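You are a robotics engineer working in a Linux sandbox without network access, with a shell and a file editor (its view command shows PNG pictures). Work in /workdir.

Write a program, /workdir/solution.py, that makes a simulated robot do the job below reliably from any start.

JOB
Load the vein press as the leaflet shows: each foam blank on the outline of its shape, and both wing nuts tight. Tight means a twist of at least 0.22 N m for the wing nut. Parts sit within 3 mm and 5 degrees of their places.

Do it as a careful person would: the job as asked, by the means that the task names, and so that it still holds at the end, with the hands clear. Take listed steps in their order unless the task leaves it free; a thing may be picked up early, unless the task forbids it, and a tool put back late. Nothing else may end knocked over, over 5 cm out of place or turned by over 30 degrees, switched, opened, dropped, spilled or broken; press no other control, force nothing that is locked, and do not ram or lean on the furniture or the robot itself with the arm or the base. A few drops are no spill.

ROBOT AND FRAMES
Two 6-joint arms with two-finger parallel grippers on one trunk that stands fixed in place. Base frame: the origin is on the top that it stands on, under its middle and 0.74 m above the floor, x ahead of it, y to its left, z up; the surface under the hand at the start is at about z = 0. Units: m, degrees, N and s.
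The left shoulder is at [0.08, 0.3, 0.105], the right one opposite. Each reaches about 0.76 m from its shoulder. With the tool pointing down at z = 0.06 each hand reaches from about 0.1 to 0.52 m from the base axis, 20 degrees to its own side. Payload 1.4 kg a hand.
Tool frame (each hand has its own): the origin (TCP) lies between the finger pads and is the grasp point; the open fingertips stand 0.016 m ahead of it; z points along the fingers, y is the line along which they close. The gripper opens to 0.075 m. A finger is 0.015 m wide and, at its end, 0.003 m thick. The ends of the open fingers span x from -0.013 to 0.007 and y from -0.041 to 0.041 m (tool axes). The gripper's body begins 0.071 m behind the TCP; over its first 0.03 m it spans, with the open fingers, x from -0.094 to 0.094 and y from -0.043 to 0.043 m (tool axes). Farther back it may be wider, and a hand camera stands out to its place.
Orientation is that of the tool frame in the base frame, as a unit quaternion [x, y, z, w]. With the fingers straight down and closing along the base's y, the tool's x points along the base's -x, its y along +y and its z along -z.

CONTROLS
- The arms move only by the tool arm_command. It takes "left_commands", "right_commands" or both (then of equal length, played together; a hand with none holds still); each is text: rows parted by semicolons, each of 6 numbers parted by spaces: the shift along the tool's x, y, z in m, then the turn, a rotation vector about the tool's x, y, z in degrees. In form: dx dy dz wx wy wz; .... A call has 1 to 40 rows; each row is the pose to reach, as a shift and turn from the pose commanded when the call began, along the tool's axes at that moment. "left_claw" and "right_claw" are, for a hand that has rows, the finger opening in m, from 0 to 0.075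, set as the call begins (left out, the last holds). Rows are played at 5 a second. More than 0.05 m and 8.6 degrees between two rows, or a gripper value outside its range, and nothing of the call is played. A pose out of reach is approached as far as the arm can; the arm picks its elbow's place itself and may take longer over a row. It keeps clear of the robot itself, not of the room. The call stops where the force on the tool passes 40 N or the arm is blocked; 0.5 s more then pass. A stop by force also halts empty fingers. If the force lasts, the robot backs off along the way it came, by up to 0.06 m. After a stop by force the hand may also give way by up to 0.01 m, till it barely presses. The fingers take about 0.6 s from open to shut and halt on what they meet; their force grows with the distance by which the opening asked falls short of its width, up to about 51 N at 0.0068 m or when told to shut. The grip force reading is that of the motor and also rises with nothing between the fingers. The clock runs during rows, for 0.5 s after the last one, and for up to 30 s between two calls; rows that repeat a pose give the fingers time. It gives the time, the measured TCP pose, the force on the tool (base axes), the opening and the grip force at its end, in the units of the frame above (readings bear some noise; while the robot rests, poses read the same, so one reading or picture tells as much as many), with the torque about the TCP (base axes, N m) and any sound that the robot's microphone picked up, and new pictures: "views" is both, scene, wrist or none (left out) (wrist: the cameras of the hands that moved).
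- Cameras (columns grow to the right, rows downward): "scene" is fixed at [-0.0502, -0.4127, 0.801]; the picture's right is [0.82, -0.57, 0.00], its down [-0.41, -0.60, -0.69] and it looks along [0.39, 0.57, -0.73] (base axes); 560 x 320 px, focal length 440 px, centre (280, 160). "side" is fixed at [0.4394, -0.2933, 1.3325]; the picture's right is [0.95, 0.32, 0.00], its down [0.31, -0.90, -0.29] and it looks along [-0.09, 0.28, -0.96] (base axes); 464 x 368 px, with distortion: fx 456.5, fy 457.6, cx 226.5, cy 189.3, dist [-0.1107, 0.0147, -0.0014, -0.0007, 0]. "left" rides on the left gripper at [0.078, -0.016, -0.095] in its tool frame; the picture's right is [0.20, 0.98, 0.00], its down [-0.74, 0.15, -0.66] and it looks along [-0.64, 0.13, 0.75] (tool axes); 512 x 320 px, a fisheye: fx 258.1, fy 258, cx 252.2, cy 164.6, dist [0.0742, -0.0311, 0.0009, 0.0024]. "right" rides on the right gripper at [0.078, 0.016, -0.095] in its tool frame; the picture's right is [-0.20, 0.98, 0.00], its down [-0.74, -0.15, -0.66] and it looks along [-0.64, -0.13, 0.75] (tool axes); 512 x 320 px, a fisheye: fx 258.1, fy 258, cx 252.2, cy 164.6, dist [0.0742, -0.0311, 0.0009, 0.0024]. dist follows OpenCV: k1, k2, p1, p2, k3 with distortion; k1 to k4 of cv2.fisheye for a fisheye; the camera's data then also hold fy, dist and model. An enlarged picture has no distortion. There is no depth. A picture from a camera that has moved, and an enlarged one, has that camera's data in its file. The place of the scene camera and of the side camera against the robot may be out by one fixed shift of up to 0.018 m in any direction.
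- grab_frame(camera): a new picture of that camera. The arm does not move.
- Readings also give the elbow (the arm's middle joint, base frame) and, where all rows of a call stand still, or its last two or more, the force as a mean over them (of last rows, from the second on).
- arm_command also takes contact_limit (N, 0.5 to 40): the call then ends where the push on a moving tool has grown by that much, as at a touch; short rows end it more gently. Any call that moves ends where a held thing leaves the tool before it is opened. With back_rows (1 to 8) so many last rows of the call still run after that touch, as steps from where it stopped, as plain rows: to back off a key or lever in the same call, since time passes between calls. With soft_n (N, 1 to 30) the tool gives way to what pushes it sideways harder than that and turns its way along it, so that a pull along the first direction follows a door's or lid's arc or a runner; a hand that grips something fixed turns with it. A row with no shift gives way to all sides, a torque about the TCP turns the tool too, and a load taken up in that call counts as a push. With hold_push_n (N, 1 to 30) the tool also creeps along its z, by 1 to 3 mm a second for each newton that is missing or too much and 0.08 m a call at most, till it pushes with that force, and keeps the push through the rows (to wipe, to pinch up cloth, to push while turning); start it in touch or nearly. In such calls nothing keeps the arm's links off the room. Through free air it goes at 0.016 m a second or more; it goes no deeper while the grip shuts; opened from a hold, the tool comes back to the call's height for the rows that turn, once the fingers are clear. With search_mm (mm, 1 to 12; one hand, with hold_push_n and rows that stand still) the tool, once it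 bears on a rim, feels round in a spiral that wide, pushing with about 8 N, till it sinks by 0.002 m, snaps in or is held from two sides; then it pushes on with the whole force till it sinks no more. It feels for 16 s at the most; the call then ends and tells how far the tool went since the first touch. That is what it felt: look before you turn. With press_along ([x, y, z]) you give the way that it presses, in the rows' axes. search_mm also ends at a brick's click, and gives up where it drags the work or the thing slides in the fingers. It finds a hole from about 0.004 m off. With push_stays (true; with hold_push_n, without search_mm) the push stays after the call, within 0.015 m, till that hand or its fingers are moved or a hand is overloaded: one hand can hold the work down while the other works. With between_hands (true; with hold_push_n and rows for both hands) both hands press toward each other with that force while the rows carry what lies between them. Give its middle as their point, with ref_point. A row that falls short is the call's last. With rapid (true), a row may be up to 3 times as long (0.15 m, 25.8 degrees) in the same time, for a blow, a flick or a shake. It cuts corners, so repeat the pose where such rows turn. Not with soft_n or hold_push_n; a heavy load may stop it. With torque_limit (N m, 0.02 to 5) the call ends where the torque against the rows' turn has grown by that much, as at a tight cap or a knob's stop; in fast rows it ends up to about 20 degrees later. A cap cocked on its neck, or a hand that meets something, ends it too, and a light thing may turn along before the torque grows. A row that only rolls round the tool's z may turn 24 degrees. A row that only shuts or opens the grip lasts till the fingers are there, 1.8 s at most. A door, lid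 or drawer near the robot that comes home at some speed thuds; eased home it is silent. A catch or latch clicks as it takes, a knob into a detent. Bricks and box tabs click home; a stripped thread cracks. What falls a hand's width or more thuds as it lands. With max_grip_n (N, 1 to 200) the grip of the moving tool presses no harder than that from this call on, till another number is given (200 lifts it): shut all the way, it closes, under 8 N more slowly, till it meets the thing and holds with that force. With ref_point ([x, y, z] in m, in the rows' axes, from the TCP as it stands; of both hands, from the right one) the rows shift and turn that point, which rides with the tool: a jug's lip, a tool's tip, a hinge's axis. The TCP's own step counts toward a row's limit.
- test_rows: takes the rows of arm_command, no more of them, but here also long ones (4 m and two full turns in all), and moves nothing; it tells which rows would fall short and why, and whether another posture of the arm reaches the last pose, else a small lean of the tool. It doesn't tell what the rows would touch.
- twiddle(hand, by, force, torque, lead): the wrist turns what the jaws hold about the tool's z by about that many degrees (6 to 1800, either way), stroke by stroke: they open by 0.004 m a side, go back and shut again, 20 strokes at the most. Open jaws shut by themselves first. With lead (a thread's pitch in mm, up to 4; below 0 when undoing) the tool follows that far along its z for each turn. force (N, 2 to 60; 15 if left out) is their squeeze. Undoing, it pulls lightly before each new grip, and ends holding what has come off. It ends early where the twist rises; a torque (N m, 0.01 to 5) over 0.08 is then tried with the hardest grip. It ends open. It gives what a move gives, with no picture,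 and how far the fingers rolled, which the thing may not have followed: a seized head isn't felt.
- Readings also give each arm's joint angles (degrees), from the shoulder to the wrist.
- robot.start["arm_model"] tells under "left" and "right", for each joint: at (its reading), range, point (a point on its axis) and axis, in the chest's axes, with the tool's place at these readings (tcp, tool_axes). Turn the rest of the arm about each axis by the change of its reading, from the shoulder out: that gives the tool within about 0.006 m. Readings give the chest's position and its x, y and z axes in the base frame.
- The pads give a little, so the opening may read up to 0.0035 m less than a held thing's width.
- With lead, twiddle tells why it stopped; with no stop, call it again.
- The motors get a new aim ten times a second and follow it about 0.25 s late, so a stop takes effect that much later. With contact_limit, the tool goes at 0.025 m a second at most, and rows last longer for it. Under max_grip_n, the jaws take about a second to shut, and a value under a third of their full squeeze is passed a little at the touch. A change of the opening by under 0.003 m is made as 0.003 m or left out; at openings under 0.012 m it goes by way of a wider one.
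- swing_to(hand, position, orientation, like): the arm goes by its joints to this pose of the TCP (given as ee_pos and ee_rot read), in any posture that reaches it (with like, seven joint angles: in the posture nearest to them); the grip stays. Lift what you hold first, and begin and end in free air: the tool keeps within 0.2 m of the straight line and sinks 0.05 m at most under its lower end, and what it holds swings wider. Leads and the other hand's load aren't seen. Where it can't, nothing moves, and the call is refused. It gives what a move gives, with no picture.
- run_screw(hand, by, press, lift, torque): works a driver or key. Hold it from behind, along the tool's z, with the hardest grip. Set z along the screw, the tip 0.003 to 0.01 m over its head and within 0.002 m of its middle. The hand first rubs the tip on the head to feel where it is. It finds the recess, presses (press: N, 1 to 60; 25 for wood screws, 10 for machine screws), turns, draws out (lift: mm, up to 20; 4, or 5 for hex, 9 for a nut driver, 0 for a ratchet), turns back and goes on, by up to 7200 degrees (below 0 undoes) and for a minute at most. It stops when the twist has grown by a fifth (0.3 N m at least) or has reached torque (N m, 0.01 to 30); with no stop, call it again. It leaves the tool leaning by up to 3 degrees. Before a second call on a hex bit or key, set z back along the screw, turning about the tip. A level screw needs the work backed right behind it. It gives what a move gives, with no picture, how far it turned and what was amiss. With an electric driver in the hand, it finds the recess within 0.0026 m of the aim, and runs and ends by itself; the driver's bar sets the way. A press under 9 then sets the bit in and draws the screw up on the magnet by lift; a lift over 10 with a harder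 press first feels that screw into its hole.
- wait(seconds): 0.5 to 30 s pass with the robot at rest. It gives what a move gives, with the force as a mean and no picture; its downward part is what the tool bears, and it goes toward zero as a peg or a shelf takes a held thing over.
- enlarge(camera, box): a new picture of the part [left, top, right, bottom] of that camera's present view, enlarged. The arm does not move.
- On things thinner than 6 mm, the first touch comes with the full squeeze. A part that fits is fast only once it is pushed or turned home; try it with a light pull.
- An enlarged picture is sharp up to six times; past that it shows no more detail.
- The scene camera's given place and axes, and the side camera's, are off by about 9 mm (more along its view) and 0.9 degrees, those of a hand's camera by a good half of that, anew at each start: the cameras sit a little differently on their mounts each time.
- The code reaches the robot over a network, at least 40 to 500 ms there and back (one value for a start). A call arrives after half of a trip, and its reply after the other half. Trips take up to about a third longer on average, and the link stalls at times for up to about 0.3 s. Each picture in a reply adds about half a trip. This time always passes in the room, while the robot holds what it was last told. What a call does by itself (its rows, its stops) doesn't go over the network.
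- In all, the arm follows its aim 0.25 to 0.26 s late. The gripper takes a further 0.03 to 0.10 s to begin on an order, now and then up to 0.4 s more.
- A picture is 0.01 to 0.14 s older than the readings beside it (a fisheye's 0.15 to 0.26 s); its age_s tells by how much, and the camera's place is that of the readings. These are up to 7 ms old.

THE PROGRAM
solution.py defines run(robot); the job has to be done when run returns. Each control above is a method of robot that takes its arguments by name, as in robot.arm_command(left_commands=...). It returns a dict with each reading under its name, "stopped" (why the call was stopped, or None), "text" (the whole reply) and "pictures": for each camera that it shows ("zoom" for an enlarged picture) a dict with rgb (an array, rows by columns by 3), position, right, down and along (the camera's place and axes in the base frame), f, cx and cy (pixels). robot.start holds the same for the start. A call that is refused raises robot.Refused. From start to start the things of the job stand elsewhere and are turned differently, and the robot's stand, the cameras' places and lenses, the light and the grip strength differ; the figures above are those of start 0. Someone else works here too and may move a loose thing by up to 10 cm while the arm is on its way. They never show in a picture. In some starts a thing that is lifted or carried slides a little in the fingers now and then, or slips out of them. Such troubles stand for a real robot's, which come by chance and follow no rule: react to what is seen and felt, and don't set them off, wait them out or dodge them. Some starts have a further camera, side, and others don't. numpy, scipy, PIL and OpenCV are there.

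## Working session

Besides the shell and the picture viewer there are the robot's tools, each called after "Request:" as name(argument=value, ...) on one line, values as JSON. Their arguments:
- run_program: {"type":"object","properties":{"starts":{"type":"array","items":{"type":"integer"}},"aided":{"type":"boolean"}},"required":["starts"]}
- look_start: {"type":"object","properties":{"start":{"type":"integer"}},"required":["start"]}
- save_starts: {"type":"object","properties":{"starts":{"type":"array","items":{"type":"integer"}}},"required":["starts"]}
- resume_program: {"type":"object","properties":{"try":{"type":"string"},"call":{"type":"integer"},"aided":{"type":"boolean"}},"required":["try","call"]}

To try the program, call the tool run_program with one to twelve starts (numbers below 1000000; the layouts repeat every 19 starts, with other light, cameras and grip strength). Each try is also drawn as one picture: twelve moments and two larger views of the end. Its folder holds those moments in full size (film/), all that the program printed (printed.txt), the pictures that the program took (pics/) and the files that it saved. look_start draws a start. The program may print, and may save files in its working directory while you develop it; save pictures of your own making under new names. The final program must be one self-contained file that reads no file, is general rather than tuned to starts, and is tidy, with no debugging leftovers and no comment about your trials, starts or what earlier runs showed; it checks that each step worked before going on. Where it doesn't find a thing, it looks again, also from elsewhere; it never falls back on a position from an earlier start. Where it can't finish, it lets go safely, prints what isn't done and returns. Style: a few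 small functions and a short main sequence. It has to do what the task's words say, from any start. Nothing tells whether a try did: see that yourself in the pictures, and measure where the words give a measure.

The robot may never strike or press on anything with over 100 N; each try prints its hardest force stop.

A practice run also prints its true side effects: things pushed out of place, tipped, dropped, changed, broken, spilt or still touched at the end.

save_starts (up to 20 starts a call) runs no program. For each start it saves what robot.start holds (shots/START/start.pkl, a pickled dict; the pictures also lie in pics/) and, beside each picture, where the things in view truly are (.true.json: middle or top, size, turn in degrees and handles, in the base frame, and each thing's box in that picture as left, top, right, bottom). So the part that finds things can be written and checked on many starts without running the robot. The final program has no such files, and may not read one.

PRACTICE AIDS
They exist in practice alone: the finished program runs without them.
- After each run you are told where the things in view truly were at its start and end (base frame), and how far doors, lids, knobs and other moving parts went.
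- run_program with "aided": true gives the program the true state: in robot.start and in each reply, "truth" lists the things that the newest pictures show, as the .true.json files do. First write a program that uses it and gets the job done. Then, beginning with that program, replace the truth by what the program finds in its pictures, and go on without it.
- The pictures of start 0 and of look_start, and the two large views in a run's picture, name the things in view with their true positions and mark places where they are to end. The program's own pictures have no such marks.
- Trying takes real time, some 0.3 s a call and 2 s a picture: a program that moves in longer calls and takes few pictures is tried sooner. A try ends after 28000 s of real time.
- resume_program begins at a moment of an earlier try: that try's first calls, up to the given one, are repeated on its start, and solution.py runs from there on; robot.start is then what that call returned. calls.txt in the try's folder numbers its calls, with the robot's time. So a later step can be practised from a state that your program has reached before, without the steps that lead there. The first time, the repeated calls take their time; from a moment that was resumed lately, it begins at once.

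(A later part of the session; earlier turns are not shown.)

```bash
cd /workdir; cat src/i_hold.py src/j_job.py
```

```text
# ---------------------------------------------------------------- how to take a part, and where to

SLACK = 16 * MM
Hold = namedtuple("Hold", "cost arm tool width rest slack", defaults=[SLACK])
Goal = namedtuple("Goal", "anchor local")

PAD = np.array([1.5, 0, 12]) * MM
SLAB_GRIP = (0, 15, -15, 30, -30), (3,), (0,), (0, -10, 10, -20, 20, -30, -40)
BLANK_GRIP = (-4.5, 0), (0, 10, -10, 20, -20), (0, -10, 10, -20, 20, -30)
GRIPS = {  # the width, then choices of the place along the part, the fingertips' height, the hand's turn and its lean
    MOULD: (56, *SLAB_GRIP), PALE_MOULD: (56, *SLAB_GRIP), BAR: (32, *SLAB_GRIP),
    LEAF: (44, (-7,), *BLANK_GRIP), PETAL: (48, (14,), *BLANK_GRIP),
    WASHER: (22, (0,), (2,), range(0, 180, 20), (0, -15, 15, -30)),
    NUT: (17, (0,), (3,), (0,), (-15, -25, -5))}


def pinch(lean):
    """The tool with its pads on the origin, leaning by that many degrees, the camera's side up."""
    return DOWN @ turn("y", lean * DEG) @ shift(*-PAD)


def opening_for(width, slack=SLACK):
    return min(width + slack, 0.075)


def by_cost(holds):
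    return sorted(holds, key=lambda hold: hold.cost - 0.2 * hold.arm.chain.side)


def upright_holds(scene, part):
    width, *choices = GRIPS[part.shape]
    holds = []
    for x, height, yaw, lean, flip in itertools.product(*choices, (0, 180)):
        tips = carry(pinch(lean), FINGERS[0].corners)[:, 2].min()
        tool = shift(x * MM, 0, height * MM - tips) @ turn("z", (yaw + flip) * DEG) @ pinch(lean)
        cost = abs(lean - choices[3][0]) / 10 + abs(x - choices[0][0]) / 15 + (height - choices[1][0]) * 0.6 + abs(yaw) / 10 * (part.shape in BLANKS)
        holds += [Hold(cost, arm, tool, width * MM, shift(z=max(0, -height * MM))) for arm in scene.arms]
    return by_cost(holds)


def stance(part):
    """The pose that holds refer to: the part's own, but for a lying nut with only a share of its roll."""
    T = part.T
    if T[2, 2] > 0.7:
        return T
    roll = math.atan2(T[2, 0], T[2, 1])
    return T @ turn("z", 0.3 * math.sin(roll) * math.copysign(1, T[2, 1]) - roll)


def grounded(shape, T, level):
    return shift(z=level - carry(T, shape.corners)[:, 2].min()) @ T


def wing_holds(scene, leans):
    """Holds on the wing tips of a lying nut, each with the pose, as upright as may be, in which it can set it down."""
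    holds = []
    for lean in leans:
        tool = turn("z", math.copysign(90 * DEG, lean)) @ pinch(lean)
        tip = min(carry(tool, FINGERS[0].corners), key=lambda corner: corner[1])
        tool = shift(0, -8.5 * MM - tip[1], 19 * MM - tip[2]) @ tool
        tilt = abs(lean - np.clip(lean, -51, 38))
        holds += [Hold(tilt / 6, arm, tool, 43 * MM, grounded(NUT, turn("x", tilt * DEG), 0)) for arm in scene.arms]
    return by_cost(holds)


def carrying_holds(scene):
    """Holds that move a lying nut as it lies: on both ends of its hub, or from above on its wing tips."""
    ends = [Hold(abs(lean + 15) / 15, arm, shift(0, 4.5 * MM, 6.5 * MM) @ turn("x", -90 * DEG) @ turn("z", yaw * DEG)
                 @ pinch(lean), 13 * MM, None) for arm, yaw, lean in itertools.product(scene.arms, (0, 180), (-15, 0, -30, 15, 30, -42))]
    return [hold._replace(rest=LYING) for hold in by_cost(ends) + wing_holds(scene, (90, -90, 75, -75))]


def headroom(scene, goal):
    """How far above its place the part has to start: over the posts, or a little way up."""
    if goal.anchor is scene.board:
        return HOVER
    return POST_TOP - (inv(scene.base.T) @ goal.anchor.T @ goal.local)[2, 3] + 20 * MM


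def can(scene, part, T, hold, rise=HOVER, slack=SLACK):
    """Whether the hand can have the part at T in this hold, and above it."""
    tool, shapes = T @ hold.tool, hand(opening_for(hold.width, slack))
    if any(hold.arm.joints_for(shift(z=z) @ tool, 4 * DEG) is None for z in (0, rise)):
        return False
    below = [(shape, at) for shape, at in ground(scene) if shape is not part.shape or norm(at - part.T) > 0]
    around = clutter(scene, part)
    return (clear(shapes[:2] + hand(hold.width)[:2], tool, below, -0.7 * MM)
            and clear(shapes[:2], tool, around, min(2.5 * MM, slack / 2 - 3 * MM))
            and clear(shapes[2:], tool, below + [(part.shape, T)], 7 * MM)
            and clear(shapes[2:], tool, around, min(14 * MM, slack + 2 * MM)))


def possible(scene, part, holds):
    """Those holds in which the part can be taken where it lies; in a tight spot the fingers open less."""
    tries = lambda hold: sum(old.arm is hold.arm and np.allclose(old.tool, hold.tool) for old in part.tried)
    for slack in (SLACK, 9 * MM, 6 * MM, 4 * MM):
        found = [hold for hold in holds if can(scene, part, stance(part), hold, HOVER, slack)]
        if found:
            return by_cost(hold._replace(cost=hold.cost + 0.8 * tries(hold), slack=slack) for hold in found)
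    return []


def can_end(scene, part, goal, hold):
    """Whether the hand can put the part at its goal in this hold, and give a nut its first turn there."""
    place = goal.anchor.T @ goal.local @ hold.rest
    turns = np.linspace(0, -FIRST_TURN, 8) if part.shape is NUT else ()
    return (all(hold.arm.joints_for(place @ turn("z", angle) @ hold.tool, 6 * DEG) is not None for angle in turns)
            and can(scene, part, place, hold, headroom(scene, goal)))


def free_places(scene, part):
    """Bare places on the board, the roomiest and nearest to the robot's middle first."""
    ahead, others, places = scene.ahead(), clutter(scene, part) + ground(scene)[2:], []
    for x, y in itertools.product(np.arange(-0.27, -0.03, 0.02), np.arange(-0.29, 0.3, 0.02)):
        point = carry(ahead, [(x, y, BOARD_TOP + 4 * MM)])
        room = min(shape.distance(carry(inv(T), point))[0] for shape, T in others)
        if room > 0.03:
            places.append((norm(point[0, :2] - [0.26, 0]) - 2 * min(room, 0.06), point[0]))
    for _, point in sorted(places, key=lambda place: place[0]):
        for yaw in range(0, 360, 30):
            T = shift(*point[:2], BOARD_TOP) @ turn("z", yaw * DEG)
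            if scene.on_board(carry(T, part.shape.corners), -8 * MM).all() and clear([(part.shape, UPRIGHT)], T, others, 12 * MM):
                yield T


def surely(scene, part, T, hold):
    """Whether the hand can have the part in this hold at T and all round it."""
    return all(can(scene, part, shift(*aside) @ T, hold) for aside in ring(12 * MM, 4))


def relay(scene, part, firsts, lasts):
    """One of the first holds, and a bare place to go to with it where the part then allows one of the last, if any."""
    for place in free_places(scene, part) if firsts and lasts != [] else ():
        first = next((hold for hold in firsts[:20] if surely(scene, part, place @ hold.rest, hold)), None)
        if first and (lasts is None or any(surely(scene, part, settled(place @ first.rest), hold) for hold in lasts[:60])):
            return first, Goal(scene.board, inv(scene.board.T) @ place @ first.rest)
    return None


def settled(T):
    """The pose in which a part comes to rest that is let go on the board at T."""
    return T if T[2, 2] < 0.7 else shift(*T[:2, 3], BOARD_TOP) @ turn("z", heading(T))


def plan(scene, part, goals):
    """A hold on the part and where to take it: to one of the goals, or to a place where it can be taken better."""
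    here = lambda holds: possible(scene, part, holds)
    holds = upright_holds(scene, part)
    lasts = [hold for hold in holds if any(can_end(scene, part, goal, hold) for goal in goals)]
    if part.T[2, 2] < 0.7:
        righting = wing_holds(scene, (48, 54, 60, -60, -66, -72))
        firsts = here(righting)
        way = (relay(scene, part, firsts, lasts) or relay(scene, part, firsts, holds) or
               relay(scene, part, here(carrying_holds(scene)), righting))
    else:
        way = next(((hold, goal) for hold in here(lasts) for goal in goals if can_end(scene, part, goal, hold)),
                   None) or relay(scene, part, here(holds), lasts)
    if way is None:
        raise Trouble("no way to take the " + part.name)
    return way


def as_held(scene, part, hold, goal):
    """The goal; on the board, it is made to suit how the part truly sits in the planned hold."""
    if goal.anchor is not scene.board:
        return goal
    return Goal(scene.board, grounded(part.shape, goal.local @ hold.tool @ part.local, BOARD_TOP))


def replan(scene, part, goals):
    """Where to take a part as it now sits in the hand: to one of the goals, or else to any bare place."""
    arm, tool = part.parent, inv(part.local)
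    tips = min(carry(tool @ at, shape.corners)[:, 2].min() for shape, at in hand(arm.opening)[:2])
    hold = Hold(0, arm, tool, arm.opening, shift(z=max(0, -tips)))
    way = next(((hold, goal) for goal in goals if can_end(scene, part, goal, hold)), None)
    if way is None:
        rests = [grounded(NUT, turn("x", tilt * DEG), 0) for tilt in (0, 15, 25)] if part.shape is NUT else []
        lying = [shift(z=MM) @ LYING @ turn("z", heading(tool @ turn("y", 90 * DEG)) - 90 * DEG)] * (part.shape is NUT)
        way = relay(scene, part, [hold._replace(rest=rest) for rest in [hold.rest, *rests, *lying]], None)
    if way is None:
        raise Trouble("no place for the " + part.name)
    return as_held(scene, part, *way)


# ---------------------------------------------------------------- taking and placing

def lose(part, why):
    part.last, part.local, part.parent, part.outline = carry(part.T, part.shape.middle), None, None, None
    raise Trouble("the %s %s" % (part.name, why))


def confirm(scene, arm, part, wide=True):
    """Measures a part that the hand has come to; searches the picture for it if it has been moved."""
    if not look(scene, arm, part, wide):
        if part is scene.base:
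            find_press(scene, arm)
            raise Trouble("the press has been moved")
        lose(part, "is not where it was")


def study(scene, part):
    """Measures a loose part anew from two places close by."""
    scene.lay(part, part.T)
    for arm, _, _ in itertools.islice(views(scene, part.T[:3, 3], 0.22), 2):
        confirm(scene, arm, part)


def refit_held(scene, part):
    """Searches a picture for a part that has slid or swung in the fingers."""
    arm, held, fits = part.parent, part.local, []
    picture = arm.shoot()
    for swing, x, z in itertools.product((0, 12, -12, 25, -25), (0, 7, -7), (0, 7)):
        slid = shift(*PAD + [x * MM, 0, z * MM]) @ turn("y", swing * DEG) @ shift(*-PAD)
        fits.append(scene.fit(arm, picture, part, inv(arm.camera.local) @ slid @ held, 4, 3))
    quality, seen = max(fits, key=lambda fit: fit[0])
    part.put(arm.camera.T @ seen, 4, 3, arm)
    if quality > 0.5 and look(scene, arm, part, False):
        return True
    part.put(arm.T @ held, 4, 3, arm)
    return False


def pinched(part):
    """Whether the part, as it was measured, touches both fingers."""
    return all(gap(part.shape, part.T, pad.shape, pad.T) < 4 * MM for pad in part.parent.fingers)


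def check_held(scene, part, also=()):
    """Measures how the part sits in the fingers. Tells whether it shows there; it is lost if they can shut."""
    arm = part.parent
    if arm.opening > 8 * MM:
        if part.shape in BLANKS:
            part.outline = part.shape.squashed(part.local[1, :3], arm.opening)
        part.loosen(0.7, (0.4, 0.4, 2))
        if (look(scene, arm, part, False, also) or refit_held(scene, part)) and pinched(part):
            return True
        arm.grip(0.0, arm.force)
    if arm.opening < 8 * MM:
        lose(part, "is not in the hand")
    return False


def pick(scene, part, hold):
    arm, expected = hold.arm, stance(part)
    part.tried.append(hold)
    above = lambda rise: shift(z=rise) @ stance(part) @ hold.tool
    travel(scene, arm, above(HOVER), opening_for(hold.width, hold.slack))
    scene.lay(part, part.T)
    confirm(scene, arm, part)
    if part.shape is WASHER:
        part.local = part.local @ turn("z", heading(expected) - heading(part.T))
    off = twist_of(inv(expected) @ stance(part))
    if norm(off[:3]) > 8 * DEG or norm(off[3:]) > 8 * MM:
        raise Trouble("the %s needs another hold" % part.name)
    arm.settle(above(17 * MM), hold.slack / 5)
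    confirm(scene, arm, part, False)
    arm.settle(above(4 * MM), 1 * MM, shake=0.8)
    arm.slide(above(0), shake=0.7)
    if arm.T[2, 3] - above(0)[2, 3] > 5 * MM:
        raise Trouble("the fingers do not get round the " + part.name)
    lifted, upright = above(HOVER), part.T[2, 2] > 0.7
    if upright and part.shape not in BLANKS:
        part.put(arm.T @ pose(twist_of(inv(arm.T) @ part.T @ hold.tool) * [0, 1, 0, 1, 0, 1]) @ inv(hold.tool), 0.7, 0.8, arm)
    else:
        part.put(part.T, 3, 2, arm)
    if part.shape in BLANKS:
        arm.grip(hold.width - 4 * MM, 6)
    else:
        arm.grip(0.0, 200 if upright else 18)
    say("gripped", arm.opening, arm.reply[arm.hand + "_grasp_force"], twist_of(inv(lifted) @ shift(z=HOVER) @ arm.T) / UNITS)
    arm.slide(lifted, shake=0)
    check_held(scene, part)
    part.tried.clear()


def let_go(scene, part, goal, rise):
    arm = part.parent
    arm.grip(opening_for(arm.opening))
    part.outline = None
    if goal.anchor is scene.board:
        part.put(settled(part.T), (1, 1, 5), (4, 4, 1))
    elif part.shape in BLANKS:
        part.put(goal.anchor.T @ goal.local, (0.3, 0.3, 4), (3, 3, 0.3), scene.base)
    else:
        part.put(goal.anchor.T @ goal.local, (0.1, 0.1, 0.3), (0.4, 0.4, 0.1), scene.base)
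    arm.slide(shift(z=rise) @ arm.T, 15 * MM, shake=0)


def sight(scene, part, goal):
    """Measures the held part and what it is to go on, from one place."""
    if goal.anchor is scene.board:
        check_held(scene, part)
        return
    look(scene, part.parent, goal.anchor, False)
    if not check_held(scene, part, [goal.anchor]):
        raise Trouble("the %s does not show in the fingers" % part.name)


def target(part, goal, rise=0.0):
    """The tool's pose that holds the part so far above its goal, or the fingertips if they reach lower."""
    place = goal.anchor.T @ goal.local
    tool = place @ inv(part.local)
    tips = min(carry(tool @ at, shape.corners)[:, 2].min() for shape, at in hand(part.parent.opening)[:2])
    return shift(z=rise + max(0, carry(place, part.shape.corners)[:, 2].min() - tips)) @ tool


def approach(scene, part, goal, rise):
    """Brings the part over its goal; a slab goes to one side, where it leaves the posts in view."""
    arm, over = part.parent, target(part, goal, rise)
    asides = (0.05, -0.08) if goal.anchor is scene.base and part.shape in SLABS else ()
    start = next((T for T in (over @ shift(y=y * arm.chain.side) for y in asides) if arm.joints_for(T) is not None
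                  and clear(hand(arm.opening) + load(scene, arm), T, obstacles(scene), 8 * MM)), over)
    travel(scene, arm, start)
    arm.settle(start, 3 * MM)
    if goal.anchor is scene.board:
        look(scene, arm, part)
    else:
        scene.base.loosen((0, 0, 0.2), (0.3, 0.3, 0))
        confirm(scene, arm, scene.base)
        check_held(scene, part, [goal.anchor])


def misplaced(part, goal):
    """How far the part is from its goal, seen from above; a turn counts by how far it moves the part's ends."""
    off = twist_of(inv(goal.anchor.T @ goal.local) @ part.T)
    return max(norm(off[3:5]), abs(off[2]) * part.shape.radius * 0.8)


def set_down(scene, part, goal):
    """Puts the part on the board, or a blank on its mould, where it is measured before it is let go."""
    arm, rise = part.parent, headroom(scene, goal)
    approach(scene, part, goal, rise)
    arm.settle(target(part, goal, 10 * MM), 1.5 * MM)
    sight(scene, part, goal)
    for _ in range(4):
        arm.settle(target(part, goal, 2.5 * MM), 0.7 * MM, shake=0.8)
        arm.slide(target(part, goal), shake=0.5)
        if goal.anchor is scene.board:
            break
        sight(scene, part, goal)
        report(scene, part, goal)
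        if misplaced(part, goal) < 0.9 * MM:
            break
    let_go(scene, part, goal, rise)


def line_up(scene, part, goal):
    """Holds the part just over the posts. Gives the height from which it came."""
    arm, rise = part.parent, headroom(scene, goal)
    approach(scene, part, goal, rise)
    arm.settle(target(part, goal, rise - 10 * MM), 1 * MM)
    sight(scene, part, goal)
    arm.settle(target(part, goal, rise - 16 * MM), 0.5 * MM)
    report(scene, part, goal)
    return rise


def sinks(scene, part, goal, height, aside=(0, 0)):
    """Lowers the part to that height over its goal, and tells whether it got there."""
    arm = part.parent
    arm.slide(shift(*aside) @ target(part, goal, height), shake=0.7)
    say("down", round(height * 1e3), np.array(aside) / MM, twist_of(inv(target(part, goal, height)) @ arm.T) / UNITS, arm.reply[arm.hand + "_ft_force"])
    return arm.T[2, 3] - target(part, goal, max(height, 0))[2, 3] < 4 * MM


def feel_down(scene, part, goal, height, asides):
    """Lowers the part to that height; where it catches, it is lifted a little and tried to one side after another."""
    arm = part.parent
    if sinks(scene, part, goal, height):
        return
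    free = arm.T[2, 3] - target(part, goal)[2, 3] + 4 * MM
    for aside in asides:
        arm.slide(shift(*aside) @ target(part, goal, free), shake=0.8)
        if sinks(scene, part, goal, height - 1.5 * MM, aside):
            return
    raise Trouble("the %s does not go down its posts" % part.name)


def thread(scene, part, goal):
    """Feels for the posts with the part, and lowers it over them a little at a time."""
    rise = line_up(scene, part, goal)
    first, *others = *np.arange(rise - 28 * MM, 4 * MM, -14 * MM), -2 * MM
    feel_down(scene, part, goal, first, np.r_[ring(2 * MM, 6), ring(4 * MM, 10)])
    felt = np.diag([0, 0, (part.shape in SLABS) / (0.3 * DEG), 1 / (0.5 * MM), 1 / (0.5 * MM), 0]) ** 2
    part.loosen((0, 0, 0.3), (1, 1, 0))
    scene.belief.absorb(scene.base, part, shift(z=first) @ goal.local, felt, np.zeros(6))
    for height in others:
        feel_down(scene, part, goal, height, ring(2.5 * MM, 6))
    report(scene, part, goal)
    let_go(scene, part, goal, rise)


def check_placed(scene, arm, part, goal):
    """Looks at the part that was let go, from elsewhere if need be. Tells whether it sits at its goal."""
    for retry in range(3):
        if retry:
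            glance(scene, arm, part.T[:3, 3], 0.24)
        if look(scene, arm, part):
            break
    else:
        lose(part, "is not where it was put")
    if part.shape in BLANKS and goal.anchor is not scene.board:
        look(scene, arm, goal.anchor, False)
    say("placed", twist_of(inv(goal.anchor.T @ goal.local) @ part.T) / UNITS)
    return goal.anchor is not scene.board and (part.shape not in BLANKS or misplaced(part, goal) < 2 * MM)


def put(scene, part, goal):
    arm = part.parent
    if goal.anchor is not scene.base:
        set_down(scene, part, goal)
    elif part.shape is NUT:
        start_nut(scene, part, goal)
    else:
        thread(scene, part, goal)
    return check_placed(scene, arm, part, goal)


def put_aside(scene, part):
    set_down(scene, part, replan(scene, part, []))


def recover(scene, trouble):
    """Gets the hands into free air after a step that failed."""
    say("TROUBLE", trouble)
    dump(scene, "trouble%d" % scene.arms[0].robot.n)
    for arm in scene.arms:
        with suppress(Trouble):
            retreat(scene, arm)
    for part in scene.parts:
        with suppress(Trouble):
            if part.parent in scene.arms:
                check_held(scene, part)


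def bring(scene, part, goals):
    """Gets the part to one of the goals, taking it anew as often as that needs."""
    mishaps = 0
    for _ in range(16):
        find(scene, part)
        try:
            if part.parent not in scene.arms:
                if mishaps:
                    study(scene, part)
                hold, goal = plan(scene, part, goals)
                say("plan", part.name, hold.arm.hand, hold.cost, twist_of(hold.tool) / UNITS, goal.anchor.name)
                pick(scene, part, hold)
                mishaps = 0
                goal = as_held(scene, part, hold, goal)
            else:
                goal = replan(scene, part, goals if mishaps < 3 else [])
            if put(scene, part, goal):
                return dump(scene, "%s%d" % (part.name.split()[0], scene.parts.index(part)))
        except Trouble as trouble:
            mishaps += 1
            recover(scene, trouble)
    raise Trouble("the %s could not be placed" % part.name)
```

```bash
cd /workdir; cat src/k_nuts.py src/l_main.py; cat dev/harness.py; cat dev/sum.sh dev/f.sh dev/ed.py
```

```text
# ---------------------------------------------------------------- the wing nuts

def go_round(arm, centre, tool, first, last, step=7, **options):
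    """Takes the tool round the upright through the centre, from one angle to another."""
    angles = np.linspace(first, last, int(abs(last - first) / (step * DEG)) + 2)[1:]
    corners = [arm.joints_for(centre @ turn("z", angle) @ tool, 0) for angle in angles]
    if any(q is None for q in corners):
        raise Trouble("out of reach")
    aims = arm.route(corners)
    arm.play(aims + aims[-1:], **options)


def start_nut(scene, nut, goal):
    """Presses the nut lightly on its post and turns it, till a light pull shows that the thread has caught."""
    arm = nut.parent
    line_up(scene, nut, goal)
    arm.slide(target(nut, goal, -4 * MM), shake=0.7)
    report(scene, nut, goal)
    centre, tool = scene.base.T @ goal.local, inv(nut.local)
    with suppress(Stiff):
        go_round(arm, shift(z=-4 * MM) @ centre, tool, 0, -FIRST_TURN, torque_limit=1.5 * SNUG)
    pressed = arm.T
    arm.slide(shift(z=7 * MM) @ pressed, shake=0.6)
    say("pull", (arm.T[2, 3] - pressed[2, 3]) / MM, (inv(centre) @ pressed @ nut.local)[:3, 3] / MM)
    if arm.T[2, 3] - pressed[2, 3] > 3 * MM:
        raise Trouble("the wing nut has not caught")
    arm.slide(pressed, shake=0)
    turned = heading(inv(centre) @ nut.T)
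    arm.grip(WINGS_CLEAR)
    nut.put(centre @ shift(z=turned / math.tau * PITCH) @ turn("z", turned), (0.3, 0.3, 5), 0.3, scene.base)


def turning_hold(scene, nut):
    """The hold in which a hand can turn the nut farthest on its post, and the angles between which it can."""
    centre, spans = scene.base.T @ shift(*nut.local[:3, 3]), []
    for hold in upright_holds(scene, nut):
        wide = hold._replace(width=43 * MM)
        free = 2 * "".join("-+"[can(scene, nut, centre @ turn("z", angle * DEG), wide, 0)] for angle in range(0, 360, 5))
        span = max(free.split("-"), key=len)
        spans.append((len(span), hold, free.index(span) * 5 * DEG))
        if len(span) > 41:
            break
    length, hold, low = max(spans, key=lambda span: span[0])
    if length < 37:
        raise Trouble("no hand can turn the wing nut")
    spare = (length - 37) * 5 * DEG
    return hold, low + spare / 4, low + spare * 3 / 4 + math.pi


def twist(arm):
    return arm.reply[arm.hand + "_ft_torque"][2]


def wind(arm, centre, tool, first, last, brisk):
    """Turns the gripped nut: briskly while it runs free, then by steps too small to raise the twist much over TWIST."""
    turned = lambda: (heading(inv(centre) @ arm.T @ inv(tool)) - first + 1.5 * math.pi) % math.tau - 1.5 * math.pi
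    with suppress(Stiff):
        if brisk:
            go_round(arm, centre, tool, first, last, torque_limit=SNUG)
            return turned()
    angle = first + turned()
    while angle > last and twist(arm) < TWIST:
        step = min(4 * DEG, (TWIST + 0.15 - twist(arm)) / WRIST_STIFFNESS)
        go_round(arm, centre, tool, angle, angle - step)
        angle -= step
    return turned()


def stroke(scene, nut, hold, first, last):
    """Grips the nut's hub, turns it and lets go. Tells whether it was tight."""
    arm, place = hold.arm, shift(*nut.local[:3, 3])
    arm.slide(scene.base.T @ place @ turn("z", first) @ hold.tool, shake=0.7)
    arm.grip(0.0)
    try:
        if abs(arm.opening - 16 * MM) > 3 * MM:
            say("opening", arm.opening, arm.reply["text"][-600:])
            raise Trouble("the fingers have missed the wing nut")
        turned = wind(arm, scene.base.T @ place, hold.tool, first, last, place[2, 3] > SEAT + 0.5 * MM)
        nut.local = place @ shift(z=turned / math.tau * PITCH) @ turn("z", first + turned)
        say("stroke", round(turned / DEG), nut.local[2, 3] / MM, arm.reply[arm.hand + "_ft_torque"])
        return twist(arm) >= TWIST
    finally:
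        arm.grip(WINGS_CLEAR)


def screw(scene, nut, down_to):
    """Turns the nut by half turns till it is down to that height, or tight on its washer."""
    hold, low, high = turning_hold(scene, nut)
    arm, angle = hold.arm, high - (high - heading(nut.local)) % math.pi
    tool = scene.base.T @ shift(*nut.local[:3, 3]) @ turn("z", angle) @ hold.tool
    rise = next(z for z in (0.04, 0.03, 0.02, 0.01, 0) if z == 0 or arm.joints_for(shift(z=z) @ tool) is not None)
    travel(scene, arm, shift(z=rise) @ tool, WINGS_CLEAR)
    for count in range(24):
        left = (nut.local[2, 3] - down_to) / PITCH * math.tau
        if left < 20 * DEG:
            return
        if count % 2 == 0 or nut.local[2, 3] < SEAT + 0.5 * MM:
            sight_nut(scene, arm, nut, count == 0)
        first = high - (high - heading(nut.local)) % math.pi
        go_round(arm, scene.base.T @ shift(*nut.local[:3, 3]), hold.tool, angle, first)
        angle = max(low, first - left, first - math.pi)
        if stroke(scene, nut, hold, first, angle):
            if nut.local[2, 3] < SEAT + 1.5 * MM:
                return
            raise Trouble("the wing nut is stuck above its washer")
    raise Trouble("the wing nut does not get tight")


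def sight_nut(scene, arm, nut, wide):
    """Measures the press and how the nut stands on it; the fingers may have slid round its hub."""
    scene.base.loosen((0, 0, 0.2), (0.3, 0.3, 0))
    confirm(scene, arm, scene.base, wide)
    picture = arm.shoot(carry(nut.T, nut.shape.middle), 0.032)
    guesses = [inv(arm.camera.T) @ nut.T @ turn("z", yaw * DEG) for yaw in (0, 20, 40, -20, 70, 110, 140)]
    _, seen = max((scene.fit(arm, picture, nut, guess, (1, 1, 6), 1) for guess in guesses), key=lambda fit: fit[0])
    nut.loosen((0, 0, 25), (0.1, 0.1, 0.3))
    if (scene.track(arm, picture, nut, seen) or 0) <= 0.6:
        raise Trouble("the wing nut does not show on its post")


# ---------------------------------------------------------------- the job

def on_posts(scene, height, xs=(0,), yaws=(0,)):
    return [Goal(scene.base, shift(x * MM, 0, height * MM) @ turn("z", yaw * DEG)) for x in xs for yaw in yaws]


def free_posts(scene, kind):
    return [x for x in POSTS if not any(part.parent is scene.base and part.local[0, 3] * x > 0 for part in kind)]


def insist(scene, step, *arguments):
    """Does a step, beginning it anew if it fails."""
    for retries in (4, 3, 2, 1, 0):
        try:
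            return step(scene, *arguments)
        except Trouble as trouble:
            recover(scene, trouble)
            if not retries:
                raise


def find_all(scene):
    if scene.base.local is None:
        survey(scene)
    find(scene, scene.base)
    for part in scene.parts:
        with suppress(Trouble):
            find(scene, part)


def stack(scene):
    bring(scene, scene.teal, on_posts(scene, 14))
    bring(scene, scene.leaf, [Goal(scene.teal, shift(z=14 * MM))])
    bring(scene, scene.cream, on_posts(scene, 31))
    bring(scene, scene.petal, [Goal(scene.cream, shift(z=14 * MM))])
    bring(scene, scene.blue, on_posts(scene, 48))
    bring(scene, scene.bar, on_posts(scene, 62, yaws=(0, 180)))
    for washer in scene.washers:
        bring(scene, washer, on_posts(scene, 76, free_posts(scene, scene.washers), range(0, 360, 20)))


def clamp(scene):
    """Runs both nuts down before either is tightened, so that the bar stays level."""
    for nut in scene.nuts:
        bring(scene, nut, on_posts(scene, 92.3, free_posts(scene, scene.nuts), range(0, 360, 10)))
        insist(scene, screw, nut, SEAT + 0.5 * MM)
        dump(scene, "down%d" % scene.nuts.index(nut))
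    for nut in (scene.nuts[1], *scene.nuts):
        insist(scene, screw, nut, 0)


def leave(scene):
    """Puts down what a hand still holds, and takes both hands away."""
    for part in scene.parts:
        with suppress(Trouble):
            if part.parent in scene.arms:
                insist(scene, put_aside, part)
    for arm in scene.arms:
        with suppress(Trouble):
            retreat(scene, arm)
            insist(scene, park, arm)


def run(robot):
    scene = Scene(robot)
    try:
        insist(scene, find_all)
        stock(scene)
        dump(scene, "survey")
        stack(scene)
        clamp(scene)
        print("The press is loaded and both wing nuts are tight.")
    except Trouble as trouble:
        missing = [part.name for part in scene.parts[1:] if part.parent is not scene.base]
        print("Not done: %s. The wing nuts are not tight. Not on the press: %s." % (trouble, ", ".join(missing) or "nothing"))
    leave(scene)
"""Dev harness: loads src, records calls, saves overlays, compares with the truth."""
import glob,pickle,time,os,traceback,sys
for _f in sorted(glob.glob('/workdir/src/[a-z]_*.py')): exec(compile(open(_f).read(),_f,'exec'))
np.set_printoptions(precision=1,suppress=True,linewidth=170)
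from PIL import Image
LOG=open('log.txt','w',buffering=1)
NT=[0]
def say(*a):
    print(*a,file=LOG)
    if a[0] is not None and isinstance(a[0],str) and a[0]=='TROUBLE':
        NT[0]+=1
        if NT[0]>12: raise RuntimeError('too many troubles')
_init=Scene.__init__
def init(self,robot):
    _init(self,robot); robot.parts=self.parts
Scene.__init__=init
class Rec:
    def __init__(s,robot): s.r=robot;s.start=robot.start;s.Refused=robot.Refused;s.n=0;s.parts=[];s.fresh=[];s.truth={};s.t=0;s.log=[];s.note(robot.start)
    def note(s,o):
        s.t=o.get('t',s.t)
        if o.get('truth'):
            s.fresh=o['truth']; held=[p.name.split()[0] for p in getattr(s,'parts',[]) if isinstance(p.parent,Arm)]
            for t in s.fresh:
                if 'yaw' not in t: continue
                L=s.truth.setdefault(t['name'],[]); c=np.array(t['centre'])
                d=[norm(c-x) for x in L]
                if L and min(d)<.004: continue
                if s.n>40 and L and not any(h in t['name'] for h in held) and 'plug' not in t['name']: say('MOVED #%d'%s.n,t['name'],L[int(np.argmin(d))]*1e3,'->',c*1e3,t['yaw'],t['tilt'])
                L.append(c)
    def __getattr__(s,n):
        if n.startswith('__'): raise AttributeError(n)
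        def f(**kw):
            o=getattr(s.r,n)(**kw); s.n+=1; s.note(o)
            if o.get('stopped') or n in('twiddle',): say('  #',s.n,n,o.get('stopped'),o['text'][:300].replace('\n',' | ') if n=='twiddle' else '')
            for k in o:
                if 'out of reach' in k: say('  #',s.n,k[:200],str(o[k])[:300])
                if 'sound' in k or 'heard' in k: say('  #',s.n,k,o[k])
            return o
        return f
def overlay(pic,items,scale=1,gamma=1):
    im=cv2.resize((255*(pic.rgb/255)**gamma).astype(np.uint8),None,fx=scale,fy=scale,interpolation=cv2.INTER_CUBIC)
    for shape,T,others in items:
        e,o=visible_edges(pic,shape,T,others)
        if len(e):
            for (x,y),k in zip((pic.project(carry(T,e[:,0]))+.5)*scale-.5,o): cv2.circle(im,(int(x*8),int(y*8)),6,(0,255,255) if k else (255,0,255),-1,cv2.LINE_AA,3)
    return im
def Ttruth(t,part):
    T=turn('z',t['yaw']*DEG); T[:3,3]=t['centre']; return T@shift(*-part.shape.middle)
UNITS=np.r_[[DEG]*3,[MM]*3]
FRAME=[np.eye(4)]
def truth_of(R,p):
    c=carry(inv(FRAME[0])@p.T,p.shape.middle)
    ts=[t for t in getattr(R,'fresh',[]) if p.name.split()[-1 if p.name in('press base','board') else 0] in t['name'] and 'leaflet' not in t['name'] and 'yaw' in t]
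    return min(ts,key=lambda t:norm(t['centre']-c)) if ts else None
def err(R,p):
    t=truth_of(R,p)
    if t is None: return None
    if p.shape is BASE and abs((math.degrees(math.atan2(p.T[1,0],p.T[0,0]))-t['yaw']+180)%360-180)<10: FRAME[0]=p.T@inv(Ttruth(t,p))
    T=inv(FRAME[0])@p.T
    d=(carry(T,p.shape.middle+([.001,-.002,0] if p.shape is LEAF else np.zeros(3)))-t['centre'])*1e3
    m=360 if p.shape in KEYED+BLANKS else 180
    return np.r_[d,(math.degrees(math.atan2(T[1,0],T[0,0]))-t['yaw']+m/2)%m-m/2]
def report(scene,part,goal):
    """true place of the held part against the base, and the believed one"""
    R=scene.arms[0].robot; arm=part.parent
    if not R.fresh: return
    R.grab_frame(camera=arm.hand)
    tb,tp=truth_of(R,scene.base),truth_of(R,part)
    rel=inv(scene.base.T)@part.T
    bel=np.r_[carry(rel,part.shape.middle+([.001,-.002,0] if part.shape is LEAF else np.zeros(3)))*1e3,math.degrees(math.atan2(rel[1,0],rel[0,0])),math.degrees(math.acos(min(1,rel[2,2])))]
    tr=None if not(tb and tp) else np.r_[carry(inv(Ttruth(tb,scene.base)),tp['centre'])*1e3,(tp['yaw']-tb['yaw']+180)%360-180,tp['tilt']]
    say('   #%d REPORT'%R.n,part.name,'believed',bel,'true',tr)
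_track=Scene.track
def track(self,arm,picture,thing,guess=None,enough=.6):
    before=inv(arm.camera.T)@thing.T
    q=_track(self,arm,picture,thing,guess,enough)
    if q is not None and thing.name!='finger' and getattr(self,'verbose',True):
        R=arm.robot; d=twist_of(inv(before)@inv(arm.camera.T)@thing.T)
        if picture.bend is None or (q<.6 and thing is not self.board) or norm(d[3:])>.004:
            say('   #%d %s %s %s q%.2f moved'%(R.n,arm.hand[0],'wide' if picture.bend is not None else 'zoom',thing.name,q),np.r_[d[:3]/DEG,d[3:]/MM],'err',err(R,thing))
    if getattr(self,'verbose',True) and thing.name!='finger' and (picture.bend is None or not os.path.exists('ov/%04d.jpg'%arm.robot.n)):
        os.makedirs('ov',exist_ok=True)
        if thing.shape is NUT and picture.bend is None and q: pickle.dump((picture.rgb.astype(np.uint8),picture.f,picture.centre,picture.tan,inv(arm.camera.T)@thing.T,[inv(arm.camera.T)@f.T for f in arm.fingers],q),open('ov/nut%04d.pkl'%arm.robot.n,'wb'))
        Image.fromarray(overlay(picture,[(p.outline or p.shape,inv(arm.camera.T)@p.T,self.hiders(arm,p)+[(o.shape,inv(arm.camera.T)@o.T,0) for o in self.known() if o.parent is p]) for p in self.known()])).save('ov/%04d.jpg'%arm.robot.n,quality=92)
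    return q
Scene.track=track
def dump(scene,name):
    R=scene.arms[0].robot
    for a in scene.arms: a.robot=None
    shapes={id(v):k for k,v in globals().items() if isinstance(v,Shape)}; shapes.update({id(f):('FINGERS',i) for i,f in enumerate(FINGERS)})
    shapes.update({id(globals()[k]):k for k in 'TAN SLATE TEAL CREAM BLUE SILVER STEEL GREEN RED BLACK GOLD'.split()})
    if hasattr(scene,'goal'): scene.goal=tuple(scene.goal)
    class P(pickle.Pickler):
        def persistent_id(s,o): return shapes.get(id(o))
    with open('%s.pkl'%name,'wb') as f: P(f).dump((R.n,scene))
    for a in scene.arms: a.robot=R
    say('== checkpoint',name,'call',R.n,'t',R.t)
def restore(R,path):
    class U(pickle.Unpickler):
        def persistent_load(s,k): return FINGERS[k[1]] if isinstance(k,tuple) else globals()[k]
    R.n,scene=U(open(path,'rb')).load()
    for a in scene.arms: a.robot=R
    R.parts=scene.parts
    for p in scene.parts: p.__dict__.setdefault('tried',[])
    if hasattr(scene,'goal'): scene.goal=Goal(*scene.goal)
    return scene
def stock(scene):
    R=scene.arms[0].robot
    say('offsets',[a.errors[:6]/DEG for a in scene.arms])
    for p in [scene.board]+scene.parts: say('  ',p.name,None if p.local is None else (np.round(p.T[:3,3]*1e3),round(math.degrees(math.atan2(p.T[1,0],p.T[0,0]))),round(float(p.keyed),1),err(R,p)))
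def nuts(R): say('      nuts',[(t['centre'],t['yaw'],t['tilt'],t['foot_top_z']) for t in getattr(R,'fresh',[]) if 'nut' in t['name']])
main=run
def full(robot):
    R=Rec(robot); t0=time.time()
    try: main(R)
    except Exception: say(traceback.format_exc()); print('CRASH',traceback.format_exc().splitlines()[-1])
    say('END calls',R.n,'t',R.t,'real',round(time.time()-t0))

def resume(path,todo):
    def go(robot):
        R=Rec(robot); t0=time.time()
        try:
            scene=restore(R,path); todo(scene)
        except Exception: say(traceback.format_exc()); print('CRASH',traceback.format_exc().splitlines()[-1])
        say('END calls',R.n,'t',R.t,'real',round(time.time()-t0))
    return go
#!/bin/bash
# usage: sum.sh RUN  -> condensed logs
for d in /workdir/runs/$1*; do echo "=== $(basename $d) $(tail -n1 $d/printed.txt | cut -c1-200)"; python3 - $d/log.txt <<'PY'
import sys,re
o=[];tb=False;n=0
for l in open(sys.argv[1]):
    l=l.rstrip(); w=l.split()
    m=re.match(r'\s*# ?(\d+)',l) or re.search(r'call (\d+)',l)
    if m: n=int(m.group(1))
    if l.startswith('Traceback'): tb=True
    if l.startswith('END'): o.append('\n'+l); tb=False
    elif tb:
        if 'Error' in l and 'too many' not in l: o.append('\n'+l[:150])
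    elif l.startswith('plan'): o.append(' %s:%s%s'%(w[1],'l' if ' left ' in l else 'r','>' if l.endswith('board') else ''))
    elif l.startswith('TROUBLE'): o.append('\n  !!(%d) %s\n'%(n,l[8:120]))
    elif l.startswith('MOVED'): o.append(' <%s>'%re.sub(' +',' ',l[6:]))
    elif l.startswith('down') and '[0. 0.' not in l.replace('-0.','0.').replace('[ ','[').replace('  ',' '): o.append('~')
    elif l.startswith('placed') and o and o[-1][1:5] in('leaf','peta'): o.append(l[6:])
    elif l.startswith('stroke') and float(l.split(',')[-1][:-1])>=.5: o.append(' tight@%.1f(%s)'%(float(w[2]),w[-1][:-1]))
    elif re.match(r'\s*# \d+',l): o.append(' {%s}'%l.strip()[2:70])
print(''.join(o))
PY
done
f () 
{ 
    awk -v a="$2" -v b="$3" '{ if (match($0,/#[ ]?[0-9]+/)) {n=substr($0,RSTART+1,RLENGTH-1)+0} if (n>=a && n<=b) print }' runs/$1/log.txt | grep -v "settle\|checkpoint" | cut -c1-150
}
import glob,re
def sub(a,b):
    fs=[f for f in glob.glob('/workdir/src/*.py') if a in open(f).read()]
    assert len(fs)==1,(a,fs); s=open(fs[0]).read(); assert s.count(a)==1,(a,s.count(a)); open(fs[0],'w').write(s.replace(a,b))
def fn(name,new,indent=''):
    """replace a whole function"""
    pat=re.compile(r'^%sdef %s\(.*?(?=^%s(?:def |class |@)|^# ---|^\S|\Z)'%(indent,name,indent),re.S|re.M) if indent else re.compile(r'^def %s\(.*?\n(?=\S|\Z)'%name,re.S|re.M)
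    fs=[f for f in glob.glob('/workdir/src/*.py') if re.search(r'^%sdef %s\('%(indent,name),open(f).read(),re.M)]
    assert len(fs)==1,(name,fs); s=open(fs[0]).read(); m=pat.search(s); old=m.group(0)
    tail=old[len(old.rstrip('\n')):]
    open(fs[0],'w').write(s[:m.start()]+(new.strip('\n')+tail if new.strip() else '')+s[m.end():])
```

```bash
cd /workdir; cat dev/plans.py dev/why.py dev/off4.py; ls runs | tail -30; ls runs/040_start20 | head -40
```

```text
from why import *
def world(s):
    R=Fake(pickle.load(open(f'/workdir/shots/{s}/start.pkl','rb'))); S=Scene(R); th=layout(s)
    ext=json.load(open('/workdir/dev/extra.json')).get(str(s),[]) if os.path.exists('/workdir/dev/extra.json') else []
    for p in [S.board]+S.parts:
        key=p.name.split()[-1 if p.name in('press base','board') else 0]
        t=[t for t in th if key in t['name'] and 'leaflet' not in t['name'] and 'yaw' in t and (key not in('blue',) or 'mould' in t['name'])][0]; th.remove(t)
        T=Ttruth(t,p)
        if p is S.board: T[2,3]=0
        if p.shape is NUT and t['tilt']>45:
            T=shift(*t['centre'])@turn('z',t['yaw']*DEG)@turn('x',90*DEG)@shift(z=-12*MM)
            if t['centre'][2]<.012:
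                c=[T@turn('z',a*DEG) for a in (17,-17)]; T=shift(z=.0005)@max(c,key=lambda T:gap(NUT,T,BOARD,S.board.T))
        elif p is not S.board and p.shape not in BLANKS: T[2,3]=.009*(t['centre'][2]>p.shape.middle[2]+.004)
        elif p.shape in BLANKS: T[2,3]=.017
        p.put(T,0,0)
    return S
def jobs(S):
    yield S.teal,on_posts(S,14)
    yield S.leaf,[Goal(S.teal,shift(z=14*MM))]
    yield S.cream,on_posts(S,31)
    yield S.petal,[Goal(S.cream,shift(z=14*MM))]
    yield S.blue,on_posts(S,48)
    yield S.bar,on_posts(S,62,(0,),(0,180))
    for w in S.washers: yield w,on_posts(S,76,free_posts(S,S.washers),range(0,360,20))
    for w in S.nuts: yield w,on_posts(S,92.3,free_posts(S,S.nuts),range(0,360,10))
if __name__=='__main__':
  for s in map(int,sys.argv[1:]):
    S=world(s); o=[]; t0=time.time()
    for p,gs in jobs(S):
        w=p.name[:4]+':'
        for k in range(5):
            try: h,g=plan(S,p,gs)
            except Trouble: w+='FAIL'; p.put(gs[0].anchor.T@gs[0].local,0,0,S.base); break
            w+='%s%.0f%s'%(h.arm.hand[0],h.cost,'' if h.slack==SLACK else 's%d'%(h.slack*1e3)); T=g.anchor.T@g.local
            if g.anchor is S.board: p.put(settled(T),0,0); w+='>'
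            else: p.put(T,0,0,S.base); break
        o.append(w)
    print(s,' '.join(o),'%.0fs'%(time.time()-t0),flush=True)
from off4 import *
import harness
def why(scene, part, T, hold, rise=HOVER):
    tool, shapes = T @ hold.tool, hand(opening_for(hold.width))
    for z in (0,rise):
        q=hold.arm.chain.solve(shift(z=z)@tool)
        if q is None: return 'far'
        if hold.arm.joints_for(shift(z=z) @ tool, 4 * DEG) is None: return 'lim%s'%np.round(q/DEG)
    g=lambda ss,ob:min(gap(s,tool@at,*o) for s,at in ss for o in ob)*1e3
    return 'gr%.1f cl%.1f palm%.1f wrist%.1f'%(g(shapes[:2],ground(scene)),g(shapes[:2],clutter(scene,part)),g(shapes[2:3],ground(scene)+clutter(scene,part)),g(shapes[3:],ground(scene)+clutter(scene,part)))
if __name__=='__main__':
  R=Fake(None); S=restore(R,'/tmp/s21.pkl') if os.path.exists('/tmp/s21.pkl') else None
  if S is None:
    R,S,shots=loadshots('/workdir/runs/011_start21'); S.take_stock(shots); R.n=R.t=0; dump(S,'/tmp/s21')
  for p,g in ((S.teal,on_posts(S,12)[0]),(S.leaf,on_posts(S,28)[0])):
    for h in upright_holds(S,p):
        if h.arm.hand=='left' and abs(h.tool[0,3])<.025 and h.cost<3.1: print(p.name,twist_of(h.tool)/UNITS,why(S,p,p.T,h),'|',why(S,p,g.anchor.T@g.local,h,headroom(S,g)))
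import os; os.chdir('/tmp')
from harness import *
import json
Scene.track=sys.modules['harness']._track
class Fake:
    def __init__(s,st): s.start=st
def layout(s):
    th={}
    for f in glob.glob(f'/workdir/shots/{s%19}/pics/*.true.json'):
        for t in json.load(open(f))['things']: th[(t['name'],tuple(t['centre']))]=t
    return list(th.values())
def loadshots(d):
    st,sh,cams=pickle.load(open(d+'/shots.pkl','rb')); R=Fake(st); S=Scene(R); A={a.hand:a for a in S.arms}
    R.fresh=layout(int(d.split('start')[-1]))
    for a,c in zip(S.arms,cams): a.camera.local=c; S.belief.forget(a.camera.slot,np.diag(np.r_[[.2*DEG]*3,[.5*MM]*3]**2))
    return R,S,[(A[h],r,p) for h,r,p in sh]
def sheet(ims,cols,out='/tmp/v.png'):
    w=max(i.shape[1] for i in ims);h=max(i.shape[0] for i in ims); W=Image.new('RGB',(w*min(cols,len(ims)),h*((len(ims)+cols-1)//cols)))
    for k,i in enumerate(ims): W.paste(Image.fromarray(i),(w*(k%cols),h*(k//cols)))
    W.save(out)
if __name__=='__main__':
    R,S,shots=loadshots('/workdir/runs/011_start21')
    S.take_stock(shots)
    J=S.base.jacobian()[3:]; print('base sd',np.sqrt(np.diag(S.belief.spread[S.base.slot,S.base.slot]))*1e3, err(R,S.base))
    for a in S.arms: print(np.sqrt(np.diag(S.belief.spread[a.slot,a.slot]))[:6]/DEG)
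    ims=[]
    for k in (1,2,4,5):
        a,r,p=shots[k]; a.read(r)
        ims+= [np.uint8(np.dstack([p.likeness(p.rgb,c) for c in (SILVER,CREAM,TAN)])*255)]
        print(k,[np.round(T[:3,3]*1e3) for T in S.candidates([shots[k]],S.bar)],[np.round(T[:3,3]*1e3) for T in S.candidates([shots[k]],S.cream)])
    sheet(ims,2)
022_start19
023_start19
024_start19
025_start19
026_start19
027_start19
028_start19
029_start19
030_start19
031_start19
032_start19
033_start19
034_start19
035_start20
035_start22
035_start23
035_start25
036_start20
036_start22
036_start23
036_start25
037_start23
038_start23
039_start23
040_start20
040_start22
040_start23
040_start24
040_start25
040_start26
blue2.pkl
calls.txt
clamp4.pkl
cream3.pkl
down0.pkl
down1.pkl
film
film.png
leaf5.pkl
log.txt
ov
petal6.pkl
pics
printed.txt
solution.py
survey.pkl
teal1.pkl
trouble239.pkl
trouble313.pkl
trouble329.pkl
trouble348.pkl
washer7.pkl
washer8.pkl
wing10.pkl
wing9.pkl
```

```bash
cd /workdir/dev; (python3 plans.py 0 1 2 3 4 5 6 7 8 9 > /tmp/p0.txt 2>&1 &) ; timeout 550 python3 plans.py 10 11 12 13 14 15 16 17 18 > /tmp/p1.txt 2>&1; sleep 15; cat /tmp/p0.txt /tmp/p1.txt
```

```text
0 teal:l1 leaf:l2 crea:l0 peta:l1 blue:l0 clam:l0 wash:l2 wash:l0 wing:l2>r4>l0 wing:r1>l2>l0 6s
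1 teal:l1 leaf:l2 crea:l0 peta:l1 blue:l2 clam:l0 wash:r2 wash:l0 wing:r2>l1 wing:l2>l0 4s
2 teal:l1 leaf:l0 crea:l0 peta:l0 blue:l0 clam:l0 wash:l0 wash:l2 wing:r2>l0 wing:r1>r2>l0 5s
3 teal:l1 leaf:l1 crea:l0 peta:l1 blue:l0 clam:l0 wash:l0 wash:l0 wing:l2>r2>l0 wing:r4>l0 5s
4 teal:l1 leaf:l0 crea:l0 peta:l0 blue:l0 clam:l0 wash:l2 wash:l2 wing:r2>l0 wing:r0>r2>l0 5s
5 teal:l1 leaf:l2 crea:l0 peta:l1 blue:l0 clam:l0 wash:l0 wash:r2 wing:r1s6>l2>l0 wing:r1>l2>l0 6s
6 teal:l1 leaf:l0 crea:l0 peta:l0 blue:l0 clam:l0 wash:l0 wash:l0 wing:l2>l0 wing:r1>r2>l0 5s
7 teal:l1 leaf:l0 crea:l0 peta:l0 blue:l1 clam:l0 wash:l0 wash:l0 wing:r0s9>l0 wing:l4>l0 6s
8 teal:l1 leaf:l0 crea:l0 peta:l0 blue:l2 clam:l0 wash:l0 wash:l0 wing:r0>r2>l0 wing:r0>r2>l0 5s
9 teal:l1 leaf:l2 crea:l0 peta:l1 blue:l3 clam:l0 wash:l0 wash:r2 wing:r1>l2>l0 wing:r0>l2>l0 6s
10 teal:l1 leaf:l2 crea:l0 peta:l1 blue:l2 clam:l0 wash:l2 wash:r2 wing:l2>l0 wing:l2>l0 5s
11 teal:l1 leaf:l2 crea:l0 peta:l1 blue:l2 clam:l0 wash:l0 wash:l0 wing:r0>l4>l0 wing:l2>l0 5s
12 teal:l1 leaf:l0 crea:l0 peta:l0 blue:l0 clam:l0 wash:l0 wash:l0 wing:l1>r2>l0 wing:l2>l0 5s
13 teal:l1 leaf:r2 crea:l1 peta:r1 blue:l1 clam:l2 wash:r0 wash:l0 wing:r2>l0 wing:l0>r2>r1 5s
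14 teal:l1 leaf:l2 crea:l0 peta:l1 blue:l0 clam:l0 wash:l0 wash:l2 wing:r0>r2>l0 wing:r0>r2>r1 5s
15 teal:l1 leaf:l0 crea:l0 peta:l0 blue:l0 clam:l0 wash:l0 wash:l2 wing:l1>r2>l0 wing:r4>l0 6s
16 teal:l1 leaf:l0 crea:l0 peta:l0 blue:l0 clam:l0 wash:l0 wash:l2 wing:l4>l0 wing:r2>l0 4s
17 teal:l1 leaf:l2 crea:l0 peta:l1 blue:l0 clam:l0 wash:r2 wash:l0 wing:r2>l0 wing:r2>l2>l0 5s
18 teal:l1 leaf:l1>l4 crea:l0 peta:l1>l4 blue:l0 clam:l0 wash:l0 wash:l3 wing:r2>l1 wing:l0>r2>l1 5s
```

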